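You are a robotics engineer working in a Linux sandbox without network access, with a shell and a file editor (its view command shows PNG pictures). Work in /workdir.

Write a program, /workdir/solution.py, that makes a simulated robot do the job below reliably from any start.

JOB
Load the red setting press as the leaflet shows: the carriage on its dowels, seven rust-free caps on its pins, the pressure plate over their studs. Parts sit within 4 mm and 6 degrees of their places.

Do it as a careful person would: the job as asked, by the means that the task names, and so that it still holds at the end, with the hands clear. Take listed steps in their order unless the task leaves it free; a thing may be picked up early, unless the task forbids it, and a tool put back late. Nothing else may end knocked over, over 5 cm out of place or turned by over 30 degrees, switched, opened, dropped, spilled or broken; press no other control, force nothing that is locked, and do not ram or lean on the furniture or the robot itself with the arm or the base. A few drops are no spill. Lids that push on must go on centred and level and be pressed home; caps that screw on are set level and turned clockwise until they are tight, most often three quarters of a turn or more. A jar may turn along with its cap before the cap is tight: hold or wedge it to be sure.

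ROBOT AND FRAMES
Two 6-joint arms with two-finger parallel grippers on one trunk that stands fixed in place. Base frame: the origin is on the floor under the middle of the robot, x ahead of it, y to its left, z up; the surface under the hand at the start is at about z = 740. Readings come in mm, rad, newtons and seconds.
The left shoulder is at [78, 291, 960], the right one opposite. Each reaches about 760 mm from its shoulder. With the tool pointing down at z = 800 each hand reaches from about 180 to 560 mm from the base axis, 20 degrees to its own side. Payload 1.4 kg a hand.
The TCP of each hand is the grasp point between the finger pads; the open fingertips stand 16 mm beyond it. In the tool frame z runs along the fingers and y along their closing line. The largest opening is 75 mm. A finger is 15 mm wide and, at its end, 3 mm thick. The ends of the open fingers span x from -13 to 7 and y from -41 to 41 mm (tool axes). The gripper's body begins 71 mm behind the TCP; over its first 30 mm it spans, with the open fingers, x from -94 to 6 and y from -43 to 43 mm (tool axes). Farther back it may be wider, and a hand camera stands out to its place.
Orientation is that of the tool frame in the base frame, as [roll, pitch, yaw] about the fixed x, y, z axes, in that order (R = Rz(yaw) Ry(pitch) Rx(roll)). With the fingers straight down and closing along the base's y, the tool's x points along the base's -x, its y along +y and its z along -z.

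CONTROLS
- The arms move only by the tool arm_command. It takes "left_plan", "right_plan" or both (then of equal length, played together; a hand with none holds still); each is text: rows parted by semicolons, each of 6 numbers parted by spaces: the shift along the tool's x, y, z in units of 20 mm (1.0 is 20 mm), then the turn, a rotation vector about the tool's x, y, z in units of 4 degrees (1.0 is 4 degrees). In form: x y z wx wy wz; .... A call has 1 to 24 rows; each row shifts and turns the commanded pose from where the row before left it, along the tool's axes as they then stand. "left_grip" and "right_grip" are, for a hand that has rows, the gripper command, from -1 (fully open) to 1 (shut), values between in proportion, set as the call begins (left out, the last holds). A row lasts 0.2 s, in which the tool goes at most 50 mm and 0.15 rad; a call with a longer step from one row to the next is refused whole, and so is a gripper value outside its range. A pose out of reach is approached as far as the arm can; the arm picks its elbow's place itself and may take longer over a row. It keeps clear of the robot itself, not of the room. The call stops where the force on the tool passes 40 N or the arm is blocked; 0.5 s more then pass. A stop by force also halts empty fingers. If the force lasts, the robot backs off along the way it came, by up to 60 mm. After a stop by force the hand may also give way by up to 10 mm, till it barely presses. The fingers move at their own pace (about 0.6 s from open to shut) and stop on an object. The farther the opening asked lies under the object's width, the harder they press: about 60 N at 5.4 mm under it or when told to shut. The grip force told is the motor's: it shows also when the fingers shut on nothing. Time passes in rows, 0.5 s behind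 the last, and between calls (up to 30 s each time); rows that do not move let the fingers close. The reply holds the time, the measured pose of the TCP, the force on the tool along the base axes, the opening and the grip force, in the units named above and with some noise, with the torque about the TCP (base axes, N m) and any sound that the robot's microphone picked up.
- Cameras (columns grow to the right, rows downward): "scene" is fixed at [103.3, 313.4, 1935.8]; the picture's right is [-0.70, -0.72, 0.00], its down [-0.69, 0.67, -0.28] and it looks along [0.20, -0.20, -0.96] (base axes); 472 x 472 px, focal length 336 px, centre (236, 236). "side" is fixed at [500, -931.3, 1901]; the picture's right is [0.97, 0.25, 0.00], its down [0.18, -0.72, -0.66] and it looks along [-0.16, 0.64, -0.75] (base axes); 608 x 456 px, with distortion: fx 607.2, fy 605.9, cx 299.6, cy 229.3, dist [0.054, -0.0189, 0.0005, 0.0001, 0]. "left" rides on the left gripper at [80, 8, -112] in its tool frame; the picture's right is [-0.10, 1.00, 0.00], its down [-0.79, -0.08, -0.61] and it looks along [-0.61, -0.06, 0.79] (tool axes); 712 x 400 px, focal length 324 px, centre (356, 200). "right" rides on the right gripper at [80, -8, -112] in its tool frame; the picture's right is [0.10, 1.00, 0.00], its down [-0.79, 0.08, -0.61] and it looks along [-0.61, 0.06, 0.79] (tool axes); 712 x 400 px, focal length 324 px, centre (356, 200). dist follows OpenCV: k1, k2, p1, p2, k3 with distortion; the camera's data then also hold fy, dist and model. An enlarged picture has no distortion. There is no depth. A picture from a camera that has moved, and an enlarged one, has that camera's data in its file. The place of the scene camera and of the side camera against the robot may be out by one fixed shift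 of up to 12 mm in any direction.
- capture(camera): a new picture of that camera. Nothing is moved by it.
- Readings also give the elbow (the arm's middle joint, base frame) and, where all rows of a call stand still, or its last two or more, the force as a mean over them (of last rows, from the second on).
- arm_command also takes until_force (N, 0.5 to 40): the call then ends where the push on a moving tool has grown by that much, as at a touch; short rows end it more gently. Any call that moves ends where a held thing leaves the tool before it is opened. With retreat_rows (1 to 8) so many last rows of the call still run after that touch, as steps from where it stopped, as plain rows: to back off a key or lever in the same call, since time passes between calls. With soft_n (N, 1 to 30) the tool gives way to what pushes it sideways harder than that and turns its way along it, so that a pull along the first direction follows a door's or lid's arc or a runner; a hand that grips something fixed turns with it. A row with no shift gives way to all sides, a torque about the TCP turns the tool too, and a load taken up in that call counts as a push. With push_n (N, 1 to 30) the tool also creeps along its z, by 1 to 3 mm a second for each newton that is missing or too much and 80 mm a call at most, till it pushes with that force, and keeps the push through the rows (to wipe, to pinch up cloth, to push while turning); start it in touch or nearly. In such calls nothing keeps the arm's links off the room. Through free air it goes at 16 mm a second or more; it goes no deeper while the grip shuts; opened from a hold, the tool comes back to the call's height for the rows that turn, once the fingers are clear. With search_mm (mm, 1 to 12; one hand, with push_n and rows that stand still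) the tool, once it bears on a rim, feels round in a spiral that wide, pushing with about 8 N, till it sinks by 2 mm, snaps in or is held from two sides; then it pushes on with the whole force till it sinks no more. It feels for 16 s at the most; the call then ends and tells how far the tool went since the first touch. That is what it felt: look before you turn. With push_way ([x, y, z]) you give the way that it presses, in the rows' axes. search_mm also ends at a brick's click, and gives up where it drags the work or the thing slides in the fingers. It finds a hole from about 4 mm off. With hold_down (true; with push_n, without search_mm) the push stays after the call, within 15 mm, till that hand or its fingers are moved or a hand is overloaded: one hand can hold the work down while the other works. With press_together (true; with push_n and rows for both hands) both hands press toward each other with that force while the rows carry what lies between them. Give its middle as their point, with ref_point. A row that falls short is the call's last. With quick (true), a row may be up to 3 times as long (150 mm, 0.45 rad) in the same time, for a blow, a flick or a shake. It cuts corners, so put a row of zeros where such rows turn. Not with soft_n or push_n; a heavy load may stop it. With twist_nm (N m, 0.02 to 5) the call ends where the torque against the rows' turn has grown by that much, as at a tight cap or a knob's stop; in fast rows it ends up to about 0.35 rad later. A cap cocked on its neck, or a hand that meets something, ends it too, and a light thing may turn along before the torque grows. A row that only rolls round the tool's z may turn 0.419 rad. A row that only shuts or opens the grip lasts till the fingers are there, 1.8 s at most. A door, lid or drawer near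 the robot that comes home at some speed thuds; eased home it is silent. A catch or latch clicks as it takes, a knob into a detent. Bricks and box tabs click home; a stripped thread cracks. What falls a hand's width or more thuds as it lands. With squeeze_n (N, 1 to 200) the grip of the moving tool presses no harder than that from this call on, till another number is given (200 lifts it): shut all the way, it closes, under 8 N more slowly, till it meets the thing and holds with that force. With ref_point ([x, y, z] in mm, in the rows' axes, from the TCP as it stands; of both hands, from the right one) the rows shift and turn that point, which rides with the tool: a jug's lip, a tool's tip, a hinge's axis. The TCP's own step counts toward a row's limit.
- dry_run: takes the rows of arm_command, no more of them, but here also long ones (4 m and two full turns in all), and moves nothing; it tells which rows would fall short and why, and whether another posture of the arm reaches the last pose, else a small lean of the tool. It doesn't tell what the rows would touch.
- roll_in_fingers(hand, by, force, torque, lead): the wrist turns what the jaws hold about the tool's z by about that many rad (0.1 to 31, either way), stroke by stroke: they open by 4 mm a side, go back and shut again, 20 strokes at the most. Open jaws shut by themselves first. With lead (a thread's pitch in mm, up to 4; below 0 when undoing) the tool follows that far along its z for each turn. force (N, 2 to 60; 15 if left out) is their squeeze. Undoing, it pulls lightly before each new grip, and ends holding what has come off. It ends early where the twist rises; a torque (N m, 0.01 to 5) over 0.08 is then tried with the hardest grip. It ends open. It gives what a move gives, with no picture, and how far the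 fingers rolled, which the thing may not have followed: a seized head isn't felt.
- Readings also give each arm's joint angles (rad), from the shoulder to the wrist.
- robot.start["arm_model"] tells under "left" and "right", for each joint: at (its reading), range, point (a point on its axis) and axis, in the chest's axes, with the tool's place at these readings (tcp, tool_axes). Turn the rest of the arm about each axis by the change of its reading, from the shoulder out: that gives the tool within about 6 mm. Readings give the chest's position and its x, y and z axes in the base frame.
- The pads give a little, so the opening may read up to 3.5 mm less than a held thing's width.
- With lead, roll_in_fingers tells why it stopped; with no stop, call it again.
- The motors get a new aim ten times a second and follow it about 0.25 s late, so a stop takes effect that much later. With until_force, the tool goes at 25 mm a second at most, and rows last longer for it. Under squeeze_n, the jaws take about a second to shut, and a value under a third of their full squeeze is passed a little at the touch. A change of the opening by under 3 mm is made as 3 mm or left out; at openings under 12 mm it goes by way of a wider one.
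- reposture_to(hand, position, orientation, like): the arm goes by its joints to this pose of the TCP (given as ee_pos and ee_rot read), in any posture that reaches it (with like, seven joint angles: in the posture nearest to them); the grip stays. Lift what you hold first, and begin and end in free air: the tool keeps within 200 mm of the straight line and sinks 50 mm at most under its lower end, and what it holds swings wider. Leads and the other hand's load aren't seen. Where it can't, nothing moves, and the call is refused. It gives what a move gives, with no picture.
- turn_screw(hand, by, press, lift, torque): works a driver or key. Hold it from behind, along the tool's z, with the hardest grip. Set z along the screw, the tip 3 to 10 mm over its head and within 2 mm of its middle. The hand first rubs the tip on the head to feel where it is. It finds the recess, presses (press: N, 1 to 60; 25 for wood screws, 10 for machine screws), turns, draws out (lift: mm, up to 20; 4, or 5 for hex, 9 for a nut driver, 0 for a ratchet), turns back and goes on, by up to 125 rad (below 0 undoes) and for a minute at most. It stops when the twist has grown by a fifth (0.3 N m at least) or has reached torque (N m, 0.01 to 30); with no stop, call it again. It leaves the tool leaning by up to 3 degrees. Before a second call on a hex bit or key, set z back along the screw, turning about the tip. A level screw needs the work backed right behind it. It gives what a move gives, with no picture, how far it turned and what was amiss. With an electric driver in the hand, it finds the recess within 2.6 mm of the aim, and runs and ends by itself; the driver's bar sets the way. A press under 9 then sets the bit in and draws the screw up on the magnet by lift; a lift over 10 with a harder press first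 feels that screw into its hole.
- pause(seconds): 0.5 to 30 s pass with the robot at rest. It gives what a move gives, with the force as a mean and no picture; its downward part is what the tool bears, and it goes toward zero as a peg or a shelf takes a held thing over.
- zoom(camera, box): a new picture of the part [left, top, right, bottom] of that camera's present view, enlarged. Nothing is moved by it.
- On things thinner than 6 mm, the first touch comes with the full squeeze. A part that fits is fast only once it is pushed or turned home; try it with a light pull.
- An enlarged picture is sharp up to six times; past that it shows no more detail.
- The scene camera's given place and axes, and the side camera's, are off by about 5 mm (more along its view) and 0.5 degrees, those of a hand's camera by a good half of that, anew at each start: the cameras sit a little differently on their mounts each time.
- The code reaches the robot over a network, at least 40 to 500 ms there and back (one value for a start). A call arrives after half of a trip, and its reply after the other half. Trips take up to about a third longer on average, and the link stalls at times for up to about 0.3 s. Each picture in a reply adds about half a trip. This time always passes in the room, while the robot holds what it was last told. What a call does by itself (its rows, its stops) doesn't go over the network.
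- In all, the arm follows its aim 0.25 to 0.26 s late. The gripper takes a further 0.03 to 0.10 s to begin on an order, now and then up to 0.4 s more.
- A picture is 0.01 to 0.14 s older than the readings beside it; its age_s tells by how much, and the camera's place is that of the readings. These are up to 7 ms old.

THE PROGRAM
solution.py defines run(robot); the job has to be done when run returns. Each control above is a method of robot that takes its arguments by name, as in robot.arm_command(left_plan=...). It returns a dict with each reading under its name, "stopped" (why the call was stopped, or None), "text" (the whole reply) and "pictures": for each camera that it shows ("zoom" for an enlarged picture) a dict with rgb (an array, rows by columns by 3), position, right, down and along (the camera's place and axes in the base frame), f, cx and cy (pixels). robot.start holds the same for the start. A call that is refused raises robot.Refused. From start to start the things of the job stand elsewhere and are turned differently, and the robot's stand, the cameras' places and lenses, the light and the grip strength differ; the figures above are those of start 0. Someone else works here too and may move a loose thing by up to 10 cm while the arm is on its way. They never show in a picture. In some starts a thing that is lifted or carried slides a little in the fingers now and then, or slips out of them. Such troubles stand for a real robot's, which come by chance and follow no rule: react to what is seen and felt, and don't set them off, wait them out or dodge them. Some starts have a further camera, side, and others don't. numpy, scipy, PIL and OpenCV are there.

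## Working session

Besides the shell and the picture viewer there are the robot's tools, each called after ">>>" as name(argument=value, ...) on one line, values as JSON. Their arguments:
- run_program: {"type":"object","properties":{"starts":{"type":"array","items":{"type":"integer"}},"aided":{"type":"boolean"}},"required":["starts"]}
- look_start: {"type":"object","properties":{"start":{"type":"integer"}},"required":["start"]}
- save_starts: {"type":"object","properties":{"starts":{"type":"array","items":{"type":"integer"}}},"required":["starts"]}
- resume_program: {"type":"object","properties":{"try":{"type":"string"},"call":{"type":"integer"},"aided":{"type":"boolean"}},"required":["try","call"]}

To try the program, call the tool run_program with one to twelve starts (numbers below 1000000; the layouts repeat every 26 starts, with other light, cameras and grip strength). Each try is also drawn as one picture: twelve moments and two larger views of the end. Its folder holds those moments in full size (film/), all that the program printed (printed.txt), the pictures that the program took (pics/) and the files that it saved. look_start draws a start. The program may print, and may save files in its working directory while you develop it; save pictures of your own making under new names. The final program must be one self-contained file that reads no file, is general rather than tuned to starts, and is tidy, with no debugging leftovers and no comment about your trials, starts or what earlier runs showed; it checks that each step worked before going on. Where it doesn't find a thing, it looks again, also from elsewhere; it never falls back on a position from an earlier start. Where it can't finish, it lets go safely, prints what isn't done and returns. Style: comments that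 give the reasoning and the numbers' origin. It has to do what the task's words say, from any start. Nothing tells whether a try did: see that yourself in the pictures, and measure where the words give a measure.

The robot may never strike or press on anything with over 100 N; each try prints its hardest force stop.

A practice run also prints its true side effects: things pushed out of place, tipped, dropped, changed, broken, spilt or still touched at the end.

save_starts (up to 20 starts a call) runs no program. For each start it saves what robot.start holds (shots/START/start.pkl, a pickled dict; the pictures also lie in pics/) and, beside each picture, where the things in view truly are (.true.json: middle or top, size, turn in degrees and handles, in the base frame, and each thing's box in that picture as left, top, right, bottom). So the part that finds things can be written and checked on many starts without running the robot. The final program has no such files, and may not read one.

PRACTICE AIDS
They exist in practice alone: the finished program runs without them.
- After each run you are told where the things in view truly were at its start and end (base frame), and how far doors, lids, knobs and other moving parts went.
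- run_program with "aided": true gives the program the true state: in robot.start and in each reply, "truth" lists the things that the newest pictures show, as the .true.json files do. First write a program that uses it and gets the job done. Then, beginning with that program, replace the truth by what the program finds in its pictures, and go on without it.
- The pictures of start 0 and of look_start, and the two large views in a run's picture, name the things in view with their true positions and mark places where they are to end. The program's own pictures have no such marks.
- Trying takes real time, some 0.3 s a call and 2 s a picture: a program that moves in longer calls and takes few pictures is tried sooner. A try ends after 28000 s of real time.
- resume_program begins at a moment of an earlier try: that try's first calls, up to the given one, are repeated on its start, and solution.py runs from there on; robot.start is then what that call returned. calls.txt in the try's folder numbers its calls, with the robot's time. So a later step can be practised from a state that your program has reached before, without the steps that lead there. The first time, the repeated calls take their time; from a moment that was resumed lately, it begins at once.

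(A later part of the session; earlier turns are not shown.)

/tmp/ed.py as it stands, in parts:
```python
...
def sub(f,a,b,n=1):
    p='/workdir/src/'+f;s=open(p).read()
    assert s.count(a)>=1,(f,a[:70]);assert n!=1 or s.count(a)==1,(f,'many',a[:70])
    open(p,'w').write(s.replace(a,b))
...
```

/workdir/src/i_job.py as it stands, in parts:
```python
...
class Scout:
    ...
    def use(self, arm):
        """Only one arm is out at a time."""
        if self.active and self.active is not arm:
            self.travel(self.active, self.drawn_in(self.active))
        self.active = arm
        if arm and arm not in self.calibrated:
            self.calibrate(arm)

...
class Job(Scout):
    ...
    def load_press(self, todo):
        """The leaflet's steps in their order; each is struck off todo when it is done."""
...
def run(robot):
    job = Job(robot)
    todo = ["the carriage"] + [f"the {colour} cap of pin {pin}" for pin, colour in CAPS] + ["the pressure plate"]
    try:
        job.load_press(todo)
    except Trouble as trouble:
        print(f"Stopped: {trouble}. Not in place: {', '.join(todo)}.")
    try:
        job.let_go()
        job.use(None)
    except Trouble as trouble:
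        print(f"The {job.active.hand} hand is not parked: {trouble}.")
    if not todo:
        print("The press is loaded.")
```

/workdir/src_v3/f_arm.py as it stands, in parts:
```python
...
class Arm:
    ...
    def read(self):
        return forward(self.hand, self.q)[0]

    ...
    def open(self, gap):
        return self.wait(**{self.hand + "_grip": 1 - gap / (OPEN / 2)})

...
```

```bash
cd /workdir; grep -n "board" src_v2/*.py src_v3/*.py | head; cat dev/t_plan.py; cat dev/x_debug.py; cat dev/s.sh; cat dev/ed.py
```

```text
src_v2/c_things.py:99:    """The board that carries the arms and the mast behind it, in the base frame."""
src_v3/c_things.py:99:    """The board that carries the arms and the mast behind it, in the base frame."""
src_v3/h_world.py:300:        extra.block(box_points((-118, 159), (-460, 460), (782, 888)))                # the robot keeps off its board
exec(open('/workdir/dev/env.py').read())
def make(s):
    class R: start=pickle.load(open(f'/workdir/shots/{s}/start.pkl','rb'))
    j=Job(R);w=j.world;T=truth(s);b,yaw=press(s)
    if yaw: b={7:np.array([404,-318]),17:np.array([468,-233])}[s]
    else: b=b+[-5,0]
    w.press=Thing(w.belief,'press',flat(*b,740,yaw));w.things.append(w.press);seen=set()
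    for x in T:
        k=x['name'].split()[-1]
        if k in KINDS and (k,x['centre'][0]//4,x['centre'][1]//4) not in seen and not any(t.kind==k and np.linalg.norm(t.T[:2,3]-x['centre'][:2])<5 for t in w.things):
            t=Thing(w.belief,k,flat(*x['centre'][:2],x['foot_top_z'][0],(x['yaw']+90)*DEG));t.score=.9
            if k=='cap': t.votes={x['name'].split()[0].replace('corroded','rusty'):1}
            w.things.append(t)
    return j
def tl(T): return math.degrees(math.atan2(-T[2,0],-T[2,2]))
def sim(s):
    j=make(s);w=j.world;out=[];t0=time.time()
    def do(kind,col,seat):
        txt=''
        for _ in range(3):
            th=[t for t in w.things if t.kind==kind and t.colour()==col and not t.seated]
            if not th: out.append('none');return
            P=[j.plan(t,seat) for t in th];i=int(np.argmin([p[0] for p in P]));c,a,H,G,goal=P[i];t=th[i]
            if a: txt+=f"{a.hand[0].upper()}{tl(t.T@G):.0f}:{c:.0f}"+('' if goal is seat else '>')
            if not np.isfinite(c): txt='INF'+str(apply(inv(w.press.T),t.T[:3,3])[:2].round().astype(int).tolist());goal=seat
            t.T=goal.world()
            if goal is seat: t.seated=True;out.append(txt);return t
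    car=do('carriage',None,Seat(w.press,pose((0,0,BED)),18,LIFT))
    for col,pins in (("blue", (0,)), ("olive", (1, 5, 3)), ("bright", (6, 2, 4))):
        for p in pins: do('cap',col,Seat(car,pose((*PINS[p],COLLAR)),46,92.))
    do('plate',None,Seat(car,pose((0,0,COLLAR+CAP_SHOULDER)),15,40.))
    print(s,' '.join(out),f'{time.time()-t0:.0f}s',flush=True)
if __name__=='__main__':
    for s in map(int,sys.argv[1:]): sim(s)

# ---- debug layer
import pickle,time,traceback,sys
np.set_printoptions(precision=1,suppress=True,linewidth=200)
LOG=open('log.txt','w');DBG=dict(ba=[],n=0,calls=0,truth=None,clock=0,pics=[])
def log(*a): print(f"[{DBG['calls']}]",*a,file=LOG,flush=True)
def nm(t): return (t.colour() or t.kind)[:5]+str(int(t.index[0])//6)
def _wrap(cls,name,before=None,after=None):
    f=getattr(cls,name)
    def g(self,*a,**k):
        if before: before(self,*a,**k)
        r=f(self,*a,**k)
        if after: after(self,r,*a,**k)
        return r
    setattr(cls,name,g)
_fit=fit;FITS=[]
def fit(picture,shape,X,spread,blockers):
    o=_fit(picture,shape,X,spread,blockers);FITS.append((shape,o,X));return o
def _obs(self,r,picture):
    seen=r;missed=[t for t in DBG["before"] if t not in self.things];DBG['n']+=1
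    cam=picture.camera.arm.hand if picture.camera.arm else 'fixed'
    bad=[(o,sh) for sh,o,X in FITS if o and not any(t.shape is sh and np.linalg.norm((k.X-X)[:3,3])<25 for t,k in seen.items())]
    if cam!='fixed' or missed:
        log(f"  pic{DBG['n']} {cam}",' '.join(f"{nm(t)}:{o.score:.2f}/{o.share:.1f}/{o.surprise:.0f}" for t,o in seen.items()),'| no:',' '.join(f"{[k for k,v in SHAPES.items() if v is sh][0][:3]}:{o.score:.2f}/{o.share:.1f}/{o.surprise:.0f}" for o,sh in bad),'MISSED' if missed else '',*map(nm,missed))
    DBG['pics'].append((DBG['n'],cam,cv2.imencode('.jpg',picture.rgb[...,::-1],[1,93])[1],[o.u.astype(np.float32) for o in seen.values()],[o.u.astype(np.float32) for o,_ in bad]))
    DBG.setdefault('ba',[]).append((DBG['n'],picture.f,picture.centre,picture.camera.world(),[(t.kind,t.colour(),bool(t.arm),t.seated,o.X,o.score) for t,o in seen.items()],[(a.hand,a.tool(),a.gap) for a in self.arms],[(t.kind,t.world()) for t in self.things]))
_wrap(World,'observe',lambda s,*a:(FITS.clear(),DBG.update(before=list(s.things))),_obs)
def rel(w,t): X=inv(w.press.world())@t.world(); return f"{X[:3,3]} yaw {yaw_of(X)/DEG:.1f} lean {lean_of(X)/DEG:.1f}"
_wrap(World,'add',None,lambda s,t,*a,**k:s.press and log('  found',nm(t),f'{t.score:.2f}',rel(s,t)))
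def _cmd(self,r,rows,**o):
    ld=offset(self.read(),self.aim);n=np.linalg.norm(ld*(1,1,1,250,250,250));DBG.setdefault('lead',[]).append(n)
    if n>16: log('    LEAD',ld[:3],ld[3:]/DEG,self.q/DEG)
    if r or any('grip' in k for k in o) or np.abs(self.force).max()>9: log(f"    {self.hand} rows {len(rows)} {o} F {self.force} gap {self.gap}",r or '')
_wrap(Arm,'command',None,_cmd)
def _go(self,r,T,*a,**k):
    d=offset(self.tool(),T)
    if r or np.linalg.norm(d[:2])>1.2*k.get('within',1): log('    go left',d[:3],d[3:]/DEG,'F',self.force)
_wrap(Arm,'go',None,_go)
def tru(t):
    if not DBG['truth']: return ''
    x=min(DBG['truth'],key=lambda x:np.linalg.norm(t.middle()-x['centre']));return f"TRUE {x['name'][:6]} {x['centre']} y{x['yaw']} t{x['tilt']}"
def hd(T): return f"tilt {math.degrees(math.atan2(-T[2,0],-T[2,2])):.0f} head {math.degrees(math.atan2(-T[0,1],T[1,1])):.0f}"
def _plan(s,r,t,seat,*a): log('plan',nm(t),rel(s.world,t),f'cost {r[0]:.1f}',*([r.arm.hand,(f'SIDE{SIDE_HOLDS.index(r.holds)}' if r.holds in SIDE_HOLDS else ''),hd(t.world()@r.hold),'direct' if r.goal is seat else f'relay {r.goal.T[:2,3]} lean {lean_of(r.goal.T)/DEG:.0f}'] if r.arm else []))
_wrap(Job,'plan',None,_plan)
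def _cl(s,r,a):
    d=offset(DBG['held'],a.load.T)
    if np.linalg.norm(d[:3]+np.cross(d[3:],PINCH-a.load.T[:3,3]))>1.5 or np.linalg.norm(d[3:])>2*DEG: log('  SLID',nm(a.load),d[:3]+np.cross(d[3:],PINCH-a.load.T[:3,3]),d[3:]/DEG,'gap',a.gap)
_wrap(Job,'check_load',lambda s,a:DBG.update(held=a.load.T),_cl)
_wrap(Job,'take',lambda s,a,t,*x:log('take',nm(t)))
_wrap(Job,'draw_near',lambda s,t:log('DRAW',nm(t)))
_wrap(Job,'lower',None,lambda s,r,*a:r or log('CAUGHT'))
def _sd(s,a,seat,*x): DBG['t']=a.load;log('set_down',nm(a.load))
def _sd2(s,r,a,seat,*x):
    X=inv(seat.world())@DBG['t'].world();log('  set',X[:3,3],f"yaw {yaw_of(X)/DEG:.1f} lean {lean_of(X)/DEG:.1f}",hd(a.tool()))
_wrap(Job,'set_down',_sd,_sd2)
_wrap(Scout,'inspect',None,lambda s,r,a,t,*x:log('inspected',nm(t),r,rel(s.world,t),tru(t)))
_ti=Trouble.__init__
def state(w): return dict(things=[(t.kind,t.T,t.arm and t.arm.hand,t.seated,t.votes,t.score) for t in w.things],arms=[(a.q,a.error,a.gap,a.camera.T) for a in w.arms],cams={k:c.T for k,c in w.cameras.items()},way=DBG.get('way'))
_fw=find_way
def find_way(arm,room,balls,A,B,*a,**k): DBG['way']=(arm.hand,balls,A,B);return _fw(arm,room,balls,A,B,*a,**k)
_wrap(World,'__init__',lambda s,*a:DBG.update(w=s))
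def _t(self,*a): log('TROUBLE',*a);pickle.dump(state(DBG['w']),open(f"state{DBG['calls']}.pkl",'wb'));_ti(self,*a)
Trouble.__init__=_t
_run=run
class Spy:
    def __init__(s,r): s.r=r;s.start=r.start;s.Refused=r.Refused
    def __getattr__(s,n):
        f=getattr(s.r,n)
        def g(**k):
            DBG['calls']+=1;r=f(**k)
            if n=='arm_command' and 'sound' in r['text'].lower(): log('    SOUND',[l for l in r['text'].split('\n') if 'sound' in l.lower()])
            if 'truth' in r and r['truth']: DBG['truth']=r['truth']
            return r
        return g
def run(robot):
    t=time.time()
    try: _run(Spy(robot))
    except Exception: tb=traceback.format_exc();log(tb);print(tb[-400:])
    pickle.dump(DBG['pics'],open('pics.pkl','wb'));pickle.dump(DBG['ba'],open('ba.pkl','wb'));log('lead pct',np.percentile(DBG.get('lead',[0]),[50,90,99,100]));import resource;print('MB',resource.getrusage(0).ru_maxrss//1024,'real',round(time.time()-t),'cpu',round(time.process_time()))
#!/bin/bash
# brief log of the latest run of a start
d=$(ls -d /workdir/runs/*_start$1 | tail -1); grep -v '^  \|^Trace' $d/log.txt | grep "${2:-LEAD\|lead pct\|SLID\|DRAW\|CAUGHT\|MISSED\|TROUBLE\|  set \|SOUND\|relay\|go left\|rows.*[a-z]$}" | cut -c1-${3:-200}
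import re
def sub(f,a,b,n=1):
    p='/workdir/src/'+f;s=open(p).read()
    assert s.count(a)>=1,(f,a[:70]);assert n!=1 or s.count(a)==1,(f,'many',a[:70])
    open(p,'w').write(s.replace(a,b))
def between(f,a,b,new):
    p='/workdir/src/'+f;s=open(p).read();i=s.index(a);j=s.index(b,i) if b else len(s)
    open(p,'w').write(s[:i]+new+s[j:])
```

View /workdir/start0/pics/000_side.png

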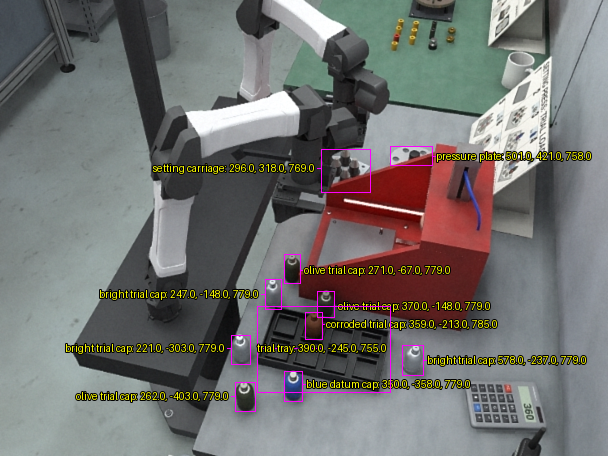

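```bash
cd /workdir; python3 - <<'E'
exec(open('/workdir/dev/ed.py').read())
sub('h_world.py','(-118, 159), (-460, 460), (782, 888)','(-118, 159), (-452, 452), (782, 888)')
E
dev/build.sh; sed -n 1,30p dev/env.py; (python3 dev/t_plan.py 0 1 2 3 4 5 6 7 8 9 10 11 12 > /tmp/p1.txt 2>&1 &  python3 dev/t_plan.py 17 13 14 15 16 18 19 20 21 22 23 24 25 > /tmp/p2.txt 2>&1; wait); cat /tmp/p1.txt /tmp/p2.txt
```

```text
1849 solution.py
import sys,pickle,glob,time,json
for f in sorted(glob.glob('/workdir/src/[a-z]_*.py'))+['/workdir/dev/mont.py','/workdir/dev/layouts.py']:
    exec(compile(open(f).read().split("if __name__")[0],f,'exec'))
np.set_printoptions(precision=2,suppress=True,linewidth=170)
def draw(pic,outlines,scale=1):
    im=cv2.resize(pic.rgb,None,fx=scale,fy=scale,interpolation=cv2.INTER_CUBIC)
    for o in outlines:
        if o is None: continue
        for p in o.u: cv2.circle(im,(int((p[0]*scale-.5)*16),int((p[1]*scale-.5)*16)),11,(0,255,0),-1,cv2.LINE_AA,4)
    return im

def load_state(f):
    st=pickle.load(open(f,'rb'))
    class R: start=pickle.load(open('/workdir/shots/0/start.pkl','rb'))
    j=Job(R);w=j.world;arms={a.hand:a for a in w.arms}
    for a,(q,e,g,c) in zip(w.arms,st['arms']): a.q,a.error,a.gap,a.camera.T=q,e,g,c
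    for k,T,h,se,v,sc in st['things']:
        t=Thing(w.belief,k,T);t.seated,t.votes,t.score=se,v,sc;w.things.append(t)
        if h: t.arm=arms[h];arms[h].load=t
        if k=='press': w.press=t
    return j,st

class Cam:
    def __init__(s,C): s.C=C;s.arm=None
    def world(s): return s.C
def run_dir(s): return sorted(glob.glob(f'/workdir/runs/*_start{s}'))[-1] if '_' not in str(s) else '/workdir/runs/'+s
def load_run(s):
    d=run_dir(s);return {p[0]:p for p in pickle.load(open(d+'/pics.pkl','rb'))},{b[0]:b for b in pickle.load(open(d+'/ba.pkl','rb'))}
def get_pic(P,B,n):
    return Picture(dict(rgb=cv2.imdecode(P[n][2],1)[...,::-1],f=B[n][1],cx=B[n][2][0],cy=B[n][2][1]),Cam(B[n][3]))
0 L15:3 R25:0 L25:0 R25:1 R40:1 L25:0 R30:0 L45:1 L25:0 35s
1 L20:2 R45:1 L25:0 R40:1 R45:1 L30:0 L30:0 R35:1 L25:0 24s
2 L20:2 R50:2 L25:0 R25:0 L30:0 R30:0 R25:1 R40:2 L25:0 35s
3 L20:2 R60:9 L30:0 R25:0 R30:0 L35:1 R40:1 R45:1 L25:0 28s
4 L10:3 L25:0 L25:0 L50:2 L55:3 L25:0 L20:0 L35:1 L35:1 27s
5 L15:2 L55:4 L25:0 L20:0 L45:2 L35:1 L40:1 L25:1 L30:0 27s
6 L20:9>L35:3 R35:1 R45:1 R30:0 R30:0 R40:1 R60:5 R70:7 L50:2 47s
7 R35:3 R50:4 R25:0 R20:0 R25:1 R25:0 R25:1 R45:5 R45:2 29s
8 L20:1 R40:1 L25:0 L25:0 R35:1 L25:0 L25:0 R30:0 L25:0 31s
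9 L20:2 R45:1 L30:0 R25:0 R40:1 R25:0 R45:1 R50:2 L25:0 27s
10 L20:2 L20:0 L30:0 R40:1 R50:2 L35:1 L25:1 R55:3 L20:0 31s
11 L20:2 R40:1 L30:0 L30:0 R40:1 R25:0 L25:0 R50:2 L25:0 28s
12 L20:2 R40:1 L30:0 R35:1 R35:1 R40:1 R55:3 R50:3 L30:0 24s
17 L45:12>R35:2 R25:0 R25:0 R20:0 R25:0 R25:1 R25:2 R-10:4 INF[97, 284] 37s
13 L20:2 R45:1 L30:0 R35:1 L40:1 R25:0 L25:0 R45:2 L25:0 29s
14 L20:5 R55:3 L30:0 R30:0 R30:0 L35:1 R45:1 R60:6 L30:0 23s
15 L15:2 L25:0 L25:0 R40:1 R25:1 L30:0 R35:0 R45:1 L25:0 28s
16 L-10:5 R50:2 L30:0 R30:0 R55:2 L35:1 R40:1 R25:0 L30:0 24s
18 L10:2 R65:4 L20:1 R40:1 R50:2 L25:0 L20:0 L15:0 L20:0 33s
19 L20:2 R25:0 L30:0 R25:0 R35:0 R25:0 R25:1 R50:2 L25:0 27s
20 L20:1 R45:1 L25:1 R40:1 R50:2 L25:0 L45:1 R50:2 L25:0 27s
21 L20:1 L25:0 L25:1 L-0:3 R60:7 L25:0 L45:1 L45:1 L30:0 27s
22 L15:2 R25:0 L25:0 R30:0 R25:0 L25:0 L20:0 L50:2 L25:0 35s
23 L15:3 R25:0 L25:0 R40:1 R30:3 R25:0 R30:1 L5:1 L20:0 35s
24 L20:6 R50:2 L25:0 R25:0 L30:0 R25:0 L25:0 R25:0 L25:0 34s
25 L10:2 R35:0 R40:1 R40:1 R45:1 L25:0 L20:0 R25:0 L20:0 34s
```

```bash
cd /workdir; python3 - <<'E'
exec(open('/workdir/dev/ed.py').read())
sub('i_job.py','''        job.load_press(todo)
    except Trouble as trouble:''','''        job.load_press(todo)
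    except (Trouble, robot.Refused) as trouble:''')
sub('i_job.py','''        job.use(None)
    except Trouble as trouble:''','''        job.use(None)
    except (Trouble, robot.Refused) as trouble:''')
E
awk 'length>120{print FILENAME": "FNR": "length}' src/*.py; dev/build.sh dev/x_debug.py; python3 -c "print([(s,s%26) for s in (277,284,266,263,267,274,276,281)])"
```

```text
src/d_vision.py: 41: 121
src/i_job.py: 334: 121
1928 solution.py
[(277, 17), (284, 24), (266, 6), (263, 3), (267, 7), (274, 14), (276, 16), (281, 21)]
```

>>> run_program(starts=[277,284,266,263,267,274,276,281], aided=true)

```text
start 277: the program ran to its end; ended at 811 s after 434 calls; force stops 0; side effects: none; picture: runs/026_start277/film.png
truly, at the start (base frame, mm): setting carriage middle [614.0, 40.0, 769.0], turned 41.0 degrees; blue datum cap middle [333.0, -663.0, 779.0], turned -61.0 degrees; olive trial cap middle [322.0, -122.0, 779.0], turned -28.0 degrees; bright trial cap middle [223.0, -279.0, 779.0], turned -164.0 degrees; olive trial cap middle [462.0, -596.0, 779.0], turned -75.0 degrees; bright trial cap middle [146.0, -515.0, 779.0], turned -178.0 degrees; olive trial cap middle [212.0, -593.0, 779.0], turned -12.0 degrees; bright trial cap middle [60.0, -469.0, 779.0], turned 57.0 degrees; pressure plate middle [737.0, -101.0, 758.0], turned 124.0 degrees; corroded trial cap middle [244.0, -404.0, 785.0], turned -135.0 degrees; trial tray middle [244.0, -449.0, 755.0], turned -135.0 degrees; laundry crate middle [-67.0, -774.0, 775.0], turned -135.0 degrees; two-way radio middle [403.0, -856.0, 832.0], turned -150.0 degrees
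truly, at the end (base frame, mm): setting carriage middle [449.0, -266.0, 803.0], turned -135.0 degrees; blue datum cap middle [449.0, -266.0, 826.0], turned -6.0 degrees; olive trial cap middle [435.0, -218.0, 826.0], turned 18.0 degrees; bright trial cap middle [484.0, -231.0, 826.0], turned -68.0 degrees; olive trial cap middle [496.0, -279.0, 826.0], turned -27.0 degrees; bright trial cap middle [461.0, -314.0, 826.0], turned 158.0 degrees; olive trial cap middle [413.0, -301.0, 826.0], turned 93.0 degrees; bright trial cap middle [400.0, -251.0, 826.0], turned -98.0 degrees; pressure plate middle [447.0, -266.0, 867.0], turned 45.0 degrees; laundry crate middle [-67.0, -774.0, 775.0], turned -135.0 degrees; corroded trial cap middle [244.0, -404.0, 785.0], turned -135.0 degrees; trial tray middle [244.0, -449.0, 755.0], turned -135.0 degrees
The press is loaded.
MB 337 real 820 cpu 176

start 284: the program ran to its end; ended at 935 s after 458 calls; force stops 0; side effects: none; picture: runs/026_start284/film.png
truly, at the start (base frame, mm): setting carriage middle [249.0, 251.0, 769.0], turned -81.0 degrees; blue datum cap middle [558.0, -195.0, 779.0], turned -151.0 degrees; olive trial cap middle [231.0, -233.0, 779.0], turned -144.0 degrees; bright trial cap middle [573.0, -320.0, 779.0], turned -59.0 degrees; olive trial cap middle [348.0, -416.0, 779.0], turned -125.0 degrees; bright trial cap middle [228.0, -84.0, 779.0], turned 134.0 degrees; olive trial cap middle [251.0, -165.0, 779.0], turned -170.0 degrees; bright trial cap middle [538.0, -453.0, 779.0], turned -175.0 degrees; pressure plate middle [414.0, 365.0, 758.0], turned -89.0 degrees; corroded trial cap middle [358.0, -263.0, 785.0], turned -90.0 degrees; trial tray middle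 [390.0, -295.0, 755.0], turned -90.0 degrees
truly, at the end (base frame, mm): setting carriage middle [404.0, -20.0, 803.0], turned -90.0 degrees; olive trial cap middle [360.0, 5.0, 826.0], turned -114.0 degrees; bright trial cap middle [361.0, -45.0, 826.0], turned -29.0 degrees; olive trial cap middle [404.0, -71.0, 826.0], turned -136.0 degrees; bright trial cap middle [404.0, 29.0, 826.0], turned -166.0 degrees; olive trial cap middle [447.0, 5.0, 826.0], turned -130.0 degrees; bright trial cap middle [447.0, -45.0, 826.0], turned -101.0 degrees; pressure plate middle [405.0, -20.0, 867.0], turned 150.0 degrees
The press is loaded.
MB 383 real 1119 cpu 411

start 266: the program ran to its end; ended at 736 s after 440 calls; force stops 0; side effects: none; picture: runs/026_start266/film.png
truly, at the start (base frame, mm): setting carriage middle [473.0, 319.0, 769.0], turned 105.0 degrees; blue datum cap middle [397.0, -90.0, 779.0], turned 19.0 degrees; olive trial cap middle [381.0, -442.0, 779.0], turned -172.0 degrees; bright trial cap middle [778.0, -354.0, 779.0], turned -46.0 degrees; olive trial cap middle [462.0, -443.0, 779.0], turned 159.0 degrees; bright trial cap middle [384.0, 23.0, 779.0], turned 92.0 degrees; olive trial cap middle [536.0, -414.0, 779.0], turned 97.0 degrees; bright trial cap middle [753.0, -229.0, 779.0], turned -31.0 degrees; pressure plate middle [719.0, 239.0, 758.0], turned -99.0 degrees; corroded trial cap middle [508.0, -263.0, 785.0], turned -90.0 degrees; trial tray middle [540.0, -295.0, 755.0], turned -90.0 degrees
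truly, at the end (base frame, mm): setting carriage middle [555.0, -20.0, 803.0], turned -90.0 degrees; blue datum cap middle [554.0, -21.0, 826.0], turned -41.0 degrees; olive trial cap middle [512.0, 4.0, 826.0], turned -52.0 degrees; bright trial cap middle [512.0, -45.0, 826.0], turned -77.0 degrees; olive trial cap middle [554.0, -70.0, 826.0], turned -121.0 degrees; bright trial cap middle [598.0, -46.0, 826.0], turned 122.0 degrees; olive trial cap middle [597.0, 5.0, 826.0], turned 175.0 degrees; bright trial cap middle [554.0, 30.0, 826.0], turned -22.0 degrees; pressure plate middle [554.0, -19.0, 867.0], turned -90.0 degrees
The press is loaded.
MB 386 real 742 cpu 142

start 263: the program ran to its end; ended at 739 s after 409 calls; force stops 0; side effects: none; picture: runs/026_start263/film.png
truly, at the start (base frame, mm): setting carriage middle [360.0, 410.0, 769.0], turned 74.0 degrees; blue datum cap middle [650.0, -140.0, 779.0], turned -9.0 degrees; olive trial cap middle [309.0, -156.0, 779.0], turned -113.0 degrees; bright trial cap middle [441.0, -145.0, 779.0], turned 172.0 degrees; olive trial cap middle [608.0, -293.0, 779.0], turned -47.0 degrees; bright trial cap middle [278.0, -222.0, 779.0], turned 97.0 degrees; olive trial cap middle [430.0, -357.0, 779.0], turned -170.0 degrees; bright trial cap middle [654.0, -207.0, 779.0], turned 60.0 degrees; pressure plate middle [557.0, 330.0, 758.0], turned -62.0 degrees; corroded trial cap middle [408.0, -213.0, 785.0], turned -90.0 degrees; trial tray middle [440.0, -245.0, 755.0], turned -90.0 degrees; laundry crate middle [450.0, -695.0, 775.0], turned -90.0 degrees
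truly, at the end (base frame, mm): setting carriage middle [455.0, 30.0, 803.0], turned -90.0 degrees; blue datum cap middle [454.0, 30.0, 826.0], turned -59.0 degrees; olive trial cap middle [498.0, 56.0, 826.0], turned -83.0 degrees; bright trial cap middle [411.0, 5.0, 826.0], turned 92.0 degrees; olive trial cap middle [410.0, 54.0, 826.0], turned -7.0 degrees; bright trial cap middle [498.0, 5.0, 826.0], turned 126.0 degrees; olive trial cap middle [454.0, -20.0, 826.0], turned -79.0 degrees; bright trial cap middle [455.0, 79.0, 826.0], turned 59.0 degrees; pressure plate middle [454.0, 29.0, 867.0], turned -90.0 degrees
The press is loaded.
MB 344 real 652 cpu 114

start 267: the program ran to its end; ended at 5286 s after 1291 calls; force stops 0; side effects: none; picture: runs/026_start267/film.png
truly, at the start (base frame, mm): setting carriage middle [573.0, 22.0, 769.0], turned -88.0 degrees; blue datum cap middle [394.0, -543.0, 779.0], turned 45.0 degrees; olive trial cap middle [336.0, -614.0, 779.0], turned 133.0 degrees; bright trial cap middle [253.0, -403.0, 779.0], turned -117.0 degrees; olive trial cap middle [104.0, -588.0, 779.0], turned 28.0 degrees; bright trial cap middle [296.0, -225.0, 779.0], turned 82.0 degrees; olive trial cap middle [58.0, -513.0, 779.0], turned 97.0 degrees; bright trial cap middle [404.0, -635.0, 779.0], turned -7.0 degrees; pressure plate middle [692.0, -175.0, 758.0], turned -23.0 degrees; corroded trial cap middle [208.0, -440.0, 785.0], turned -135.0 degrees; trial tray middle [208.0, -485.0, 755.0], turned -135.0 degrees; calculator middle [452.0, -778.0, 750.0], turned -123.0 degrees
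truly, at the end (base frame, mm): setting carriage middle [414.0, -300.0, 803.0], turned -135.0 degrees; blue datum cap middle [415.0, -301.0, 826.0], turned -63.0 degrees; olive trial cap middle [336.0, -614.0, 779.0], turned 133.0 degrees; bright trial cap middle [253.0, -403.0, 779.0], turned -117.0 degrees; olive trial cap middle [104.0, -588.0, 779.0], turned 28.0 degrees; bright trial cap middle [296.0, -225.0, 779.0], turned 82.0 degrees; olive trial cap middle [58.0, -513.0, 779.0], turned 97.0 degrees; bright trial cap middle [404.0, -635.0, 779.0], turned -7.0 degrees; pressure plate middle [692.0, -175.0, 758.0], turned -23.0 degrees; corroded trial cap middle [208.0, -440.0, 785.0], turned -135.0 degrees; trial tray middle [208.0, -485.0, 755.0], turned -135.0 degrees; laundry crate middle [-103.0, -810.0, 775.0], turned -135.0 degrees
Stopped: there is no free way. Not in place: the blue cap of pin 0, the olive cap of pin 1, the olive cap of pin 5, the olive cap of pin 3, the bright cap of pin 6, the bright cap of pin 2, the bright cap of pin 4, the pressure plate.
MB 409 real 6948 cpu 5048

start 274: the program ran to its end; ended at 889 s after 411 calls; force stops 0; side effects: none; picture: runs/026_start274/film.png
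truly, at the start (base frame, mm): setting carriage middle [413.0, 333.0, 769.0], turned 62.0 degrees; blue datum cap middle [747.0, -216.0, 779.0], turned 105.0 degrees; olive trial cap middle [464.0, -419.0, 779.0], turned -102.0 degrees; bright trial cap middle [345.0, -145.0, 779.0], turned -117.0 degrees; olive trial cap middle [347.0, -9.0, 779.0], turned -77.0 degrees; bright trial cap middle [539.0, -153.0, 779.0], turned 51.0 degrees; olive trial cap middle [426.0, -358.0, 779.0], turned -102.0 degrees; bright trial cap middle [728.0, -154.0, 779.0], turned -66.0 degrees; pressure plate middle [622.0, 326.0, 758.0], turned -155.0 degrees; corroded trial cap middle [458.0, -213.0, 785.0], turned -90.0 degrees; laundry crate middle [500.0, -695.0, 775.0], turned -90.0 degrees; trial tray middle [490.0, -245.0, 755.0], turned -90.0 degrees
truly, at the end (base frame, mm): setting carriage middle [506.0, 30.0, 803.0], turned -90.0 degrees; blue datum cap middle [505.0, 29.0, 826.0], turned 84.0 degrees; olive trial cap middle [505.0, -22.0, 826.0], turned -93.0 degrees; bright trial cap middle [549.0, 5.0, 826.0], turned -87.0 degrees; olive trial cap middle [547.0, 54.0, 826.0], turned -108.0 degrees; bright trial cap middle [506.0, 79.0, 826.0], turned -10.0 degrees; olive trial cap middle [462.0, 54.0, 826.0], turned -4.0 degrees; bright trial cap middle [463.0, 3.0, 826.0], turned -98.0 degrees; pressure plate middle [505.0, 28.0, 867.0], turned 150.0 degrees
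The press is loaded.
MB 349 real 668 cpu 107

start 276: the program ran to its end; ended at 928 s after 464 calls; force stops 0; side effects: none; picture: runs/026_start276/film.png
truly, at the start (base frame, mm): setting carriage middle [409.0, 284.0, 769.0], turned 121.0 degrees; blue datum cap middle [717.0, -200.0, 779.0], turned 13.0 degrees; olive trial cap middle [353.0, -4.0, 779.0], turned 59.0 degrees; bright trial cap middle [396.0, -276.0, 785.0], turned -90.0 degrees; olive trial cap middle [634.0, -152.0, 779.0], turned 133.0 degrees; bright trial cap middle [377.0, -103.0, 779.0], turned 154.0 degrees; olive trial cap middle [443.0, -407.0, 779.0], turned 23.0 degrees; bright trial cap middle [479.0, -347.0, 779.0], turned -176.0 degrees; pressure plate middle [616.0, 296.0, 758.0], turned 2.0 degrees; corroded trial cap middle [459.0, -213.0, 785.0], turned -90.0 degrees; trial tray middle [490.0, -245.0, 755.0], turned -90.0 degrees
truly, at the end (base frame, mm): setting carriage middle [505.0, 30.0, 803.0], turned -90.0 degrees; olive trial cap middle [548.0, 55.0, 826.0], turned 120.0 degrees; bright trial cap middle [461.0, 4.0, 826.0], turned 1.0 degrees; olive trial cap middle [461.0, 53.0, 826.0], turned 85.0 degrees; bright trial cap middle [548.0, 5.0, 826.0], turned 134.0 degrees; olive trial cap middle [504.0, -21.0, 826.0], turned 25.0 degrees; bright trial cap middle [505.0, 79.0, 826.0], turned 175.0 degrees; pressure plate middle [505.0, 30.0, 867.0], turned -30.0 degrees
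The press is loaded.
MB 403 real 858 cpu 189

start 281: the program ran to its end; ended at 649 s after 361 calls; force stops 0; side effects: none; picture: runs/026_start281/film.png
truly, at the start (base frame, mm): setting carriage middle [325.0, 556.0, 769.0], turned -6.0 degrees; blue datum cap middle [325.0, -135.0, 779.0], turned 50.0 degrees; olive trial cap middle [420.0, 103.0, 779.0], turned -150.0 degrees; bright trial cap middle [331.0, 304.0, 779.0], turned -114.0 degrees; olive trial cap middle [299.0, 239.0, 779.0], turned 100.0 degrees; bright trial cap middle [623.0, 19.0, 779.0], turned 75.0 degrees; olive trial cap middle [535.0, 111.0, 779.0], turned -11.0 degrees; bright trial cap middle [508.0, -130.0, 779.0], turned -135.0 degrees; pressure plate middle [577.0, 534.0, 758.0], turned -99.0 degrees; laundry crate middle [450.0, -445.0, 775.0], turned -90.0 degrees; trial tray middle [440.0, 5.0, 755.0], turned -90.0 degrees; corroded trial cap middle [408.0, 37.0, 785.0], turned -90.0 degrees
truly, at the end (base frame, mm): setting carriage middle [455.0, 280.0, 803.0], turned -90.0 degrees; blue datum cap middle [454.0, 280.0, 826.0], turned 109.0 degrees; olive trial cap middle [455.0, 230.0, 826.0], turned -159.0 degrees; bright trial cap middle [498.0, 255.0, 826.0], turned -44.0 degrees; olive trial cap middle [497.0, 305.0, 826.0], turned -160.0 degrees; bright trial cap middle [412.0, 255.0, 826.0], turned 145.0 degrees; olive trial cap middle [411.0, 304.0, 826.0], turned -16.0 degrees; bright trial cap middle [454.0, 329.0, 826.0], turned -145.0 degrees; pressure plate middle [454.0, 280.0, 867.0], turned -90.0 degrees
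The press is loaded.
MB 324 real 665 cpu 137
```

```bash
cd /workdir; for s in 277 284 266 263 274 276 281; do echo == $s; dev/s.sh $s 'LEAD\|SLID\|DRAW\|CAUGHT\|MISSED\|TROUBLE\|SOUND\|relay' 150 | head -20; done; echo == 267; grep -n "TROUBLE" runs/026_start267/log.txt | head -30 | cut -c1-150
```

```text
== 277
[24] plan carri14 [-99.3 335.3   0.4] yaw 175.8 lean 0.1 cost 11.1 left  tilt 40 head 10 relay [-147.  255.] lean 0
[34] plan carri14 [-99.4 335.    0.8] yaw 175.8 lean 0.1 cost 11.2 left  tilt 35 head -19 relay [-147.  255.] lean 0
[46]     LEAD [ 9.  -1.4 11.2] [-0.9 -2.6  0.3] [-25.   63.1  38.6  46.8   1.6  -7.1]
[47]     LEAD [ 9.  -1.2  8.3] [-1.  -2.5  0. ] [-25.1  62.2  37.6  45.6   2.   -7.4]
[52]     LEAD [ 5.8 -5.6  9. ] [-1.8 -1.7 -0.5] [-25.9  46.8  65.8  41.  -25.4  36.5]
[55]     LEAD [ 7.  -4.7  8.8] [-1.6 -1.8 -0.3] [-25.8  54.5  75.   23.9 -25.8  36.1]
[166]   SLID olive23 [-3.5  0.2  0.7] [-0.4 -0.6  0.2] gap 14.3
[330]     LEAD [  0.7 -10.2  -4.9] [-2.6 -0.9 -0.6] [-89.7  10.4 135.5  45.2   0.3   1.6]
[331]     LEAD [  0.6 -11.1  -5.5] [-2.9 -0.6 -0.4] [-90.3  10.6 135.3  45.2   0.8   1.1]
[332]     LEAD [  0.1 -11.6  -6. ] [-3.1 -0.3 -0.2] [-90.4  10.7 135.2  45.5   1.1   1.1]
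[335]   SLID brigh18 [-1.9  0.3 -1. ] [-0.6 -0.4 -0.1] gap 14.0
[369] DRAW plate15
[387]     LEAD [-11.3   1.2  -5.4] [0.1 2.7 1.2] [ 38.3  55.5  82.7   7.1 -31.9  37.5]
== 284
[41]   pic32 left press12:0.82/0.7/1 olive17:0.81/0.6/1 olive19:0.80/0.8/0 brigh20:0.84/1.0/0 olive21:0.84/0.9/1 | no: cap:0.40/1.0/1 MISSED brigh22
[59]   SLID carri14 [ 0.2 -0.   0. ] [-0.9 -0.4 -3.5] gap 26.4
[121]   pic79 left press12:0.84/0.1/5 carri14:0.82/0.4/4 plate15:0.96/0.1/1 olive19:0.76/0.7/0 brigh20:0.85/1.0/0 olive21:0.89/0.6/0 | no: cap:0.45/1.
[141]   SLID blue24 [ 0.4 -0.2 -2.4] [-0.1 -1.7  0.1] gap 13.9
[223]   SLID olive17 [2.1 0.2 3.8] [ 0.1 -0.1 -0.1] gap 13.9
[305] TROUBLE the cap does not show in the fingers
[361]   SLID brigh20 [ 1.9  0.3 -0.2] [ 0.1 -1.1 -0.1] gap 13.9
== 266
[25] plan carri14 [-82.6 342.5   0.2] yaw -165.2 lean 0.1 cost 8.8 left  tilt 20 head 55 relay [-87. 330.] lean 0
[33] plan carri14 [-82.9 342.    0.9] yaw -165.1 lean 0.1 cost 8.9 left  tilt 20 head 55 relay [-87. 330.] lean 0
[71]     LEAD [ 6.8 -4.   7.5] [-1.4 -2.3 -0.3] [-33.9  53.4  47.6  43.3   2.6  -1.1]
[72]   SLID carri14 [5.  0.  5.2] [ 0.1  0.8 -0. ] gap 26.9
[73]     LEAD [ 7.2 -4.2  9.6] [-1.6 -2.5  0.1] [-33.8  51.6  49.2  42.1   2.1  -0.8]
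[75]     LEAD [ 9.4 -4.6  9.5] [-1.9 -2.6  0.1] [-33.9  54.4  60.9  27.6   2.4  -1.1]
[76]     LEAD [ 9.8 -4.7 11.2] [-1.9 -2.7 -0. ] [-33.8  53.9  62.6  26.3   2.4  -1.1]
[79]     LEAD [ 7.9 -3.4  9.1] [-1.3 -2.2  0.1] [-33.7  54.   62.3  27.3   2.1  -1.2]
[80]     LEAD [ 8.9 -4.  10. ] [-1.6 -2.5  0. ] [-33.7  53.7  62.4  26.8   2.3  -1.1]
[81]     LEAD [ 9.1 -4.2 10.2] [-1.6 -2.5 -0.1] [-33.7  53.7  62.4  26.6   2.3  -1.2]
[82]     LEAD [ 8.9 -4.8  9.8] [-1.7 -2.5 -0.2] [-33.7  53.6  62.4  26.6   2.3  -1.2]
[83]     LEAD [ 9.  -5.1  9.7] [-1.7 -2.5 -0.4] [-33.7  53.6  62.4  26.6   2.3  -1.2]
[84]     LEAD [ 8.5 -4.1  9.1] [-1.7 -2.4 -0.1] [-33.7  53.8  62.1  26.6   2.1  -0.9]
[85]     LEAD [ 8.9 -4.5  9.6] [-1.5 -2.6  0.2] [-33.6  53.7  62.4  26.5   1.7  -0.9]
[86]     LEAD [ 9.6 -4.2 10.8] [-1.4 -2.7  0. ] [-33.7  53.7  62.7  26.3   2.   -1.3]
[264]   SLID brigh16 [ 1.3  0.1 -1.9] [-0.3 -0.9  0.2] gap 14.2
[310]   SLID brigh19 [ 0.9 -0.1 -1.7] [ 0.  -1.4 -0. ] gap 13.7
== 263
== 274
[96]     LEAD [ 5.5  0.4 12.1] [-0.  -2.1 -0. ] [ 6.  63.4 42.1 17.5  4.3 -3.2]
[261]   SLID brigh21 [ 0.8  0.1 -1.3] [ 0.2 -0.8 -0.1] gap 14.3
[303]   SLID brigh20 [ 1.2 -0.1 -1. ] [-0.  -1.4  0. ] gap 13.9
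[345]   SLID brigh18 [-0.7  0.1 -1.5] [ 0.  -0.3 -0.1] gap 13.9
== 276
[83]     LEAD [ -2.5  -5.3 -13.9] [-1.6  1.8 -0.7] [-37.3  55.6  61.7  57.3   3.3 112.8]
[84]     LEAD [ -4.5  -7.6 -16.7] [-2.3  2.4 -0.9] [-37.3  56.   61.1  57.9   3.3 112.8]
[87]     LEAD [ -4.3  -3.1 -12.8] [-1.8  2.  -0.9] [-37.3  56.1  60.7  58.2   3.1 112.7]
[88]     LEAD [ -6.4  -5.2 -15.2] [-2.2  2.4 -1.4] [-37.2  56.2  60.8  58.1   3.  112.7]
[90]   SLID carri14 [-4.9  0.   6.4] [-0.5 -1.2  0.3] gap 27.3
[220]   SLID olive17 [-2.2 -0.1  0.1] [ 0.4 -0.8 -0.2] gap 14.1
[312]   SLID brigh22 [ 0.4  0.  -1.8] [ 0.4 -0.9 -0.3] gap 14.1
[392]   SLID brigh18 [ 1.  -0.3 -1.3] [ 0.1 -0.6 -0. ] gap 14.1
== 281
[159]   SLID olive20 [ 0.7 -0.1 -2.2] [-0.  -0.9  0. ] gap 13.7
[273]   SLID brigh21 [ 0.3 -0.3 -1.9] [-0.1 -1.1  0.1] gap 14.1
[307]   SLID brigh18 [ 1.  -0.5 -1.7] [-0.4 -1.1  0.4] gap 14.1
[344]   SLID plate15 [1.2 0.1 1.8] [-0.6  0.1 -0.9] gap 29.3
== 267
18:[31] TROUBLE the carriage is not where it was
42:[61] TROUBLE the hand was stopped (it does not get there)
59:[75] TROUBLE the hand was stopped (it does not get there)
83:[111] TROUBLE the hand was stopped (stopped in row 7 (right hand): the held thing left the tool; the commanded pose is now the measured one)
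126:[182] TROUBLE the cap has slipped out
159:[285] TROUBLE there is no free way
188:[366] TROUBLE there is no free way
207:[441] TROUBLE there is no free way
227:[514] TROUBLE there is no free way
249:[589] TROUBLE there is no free way
269:[662] TROUBLE there is no free way
290:[734] TROUBLE there is no free way
311:[807] TROUBLE there is no free way
337:[881] TROUBLE there is no free way
360:[952] TROUBLE there is no free way
377:[1023] TROUBLE there is no free way
395:[1090] TROUBLE there is no free way
413:[1154] TROUBLE there is no free way
433:[1219] TROUBLE there is no free way
452:[1288] TROUBLE there is no free way
453:[1288] TROUBLE there is no free way
```

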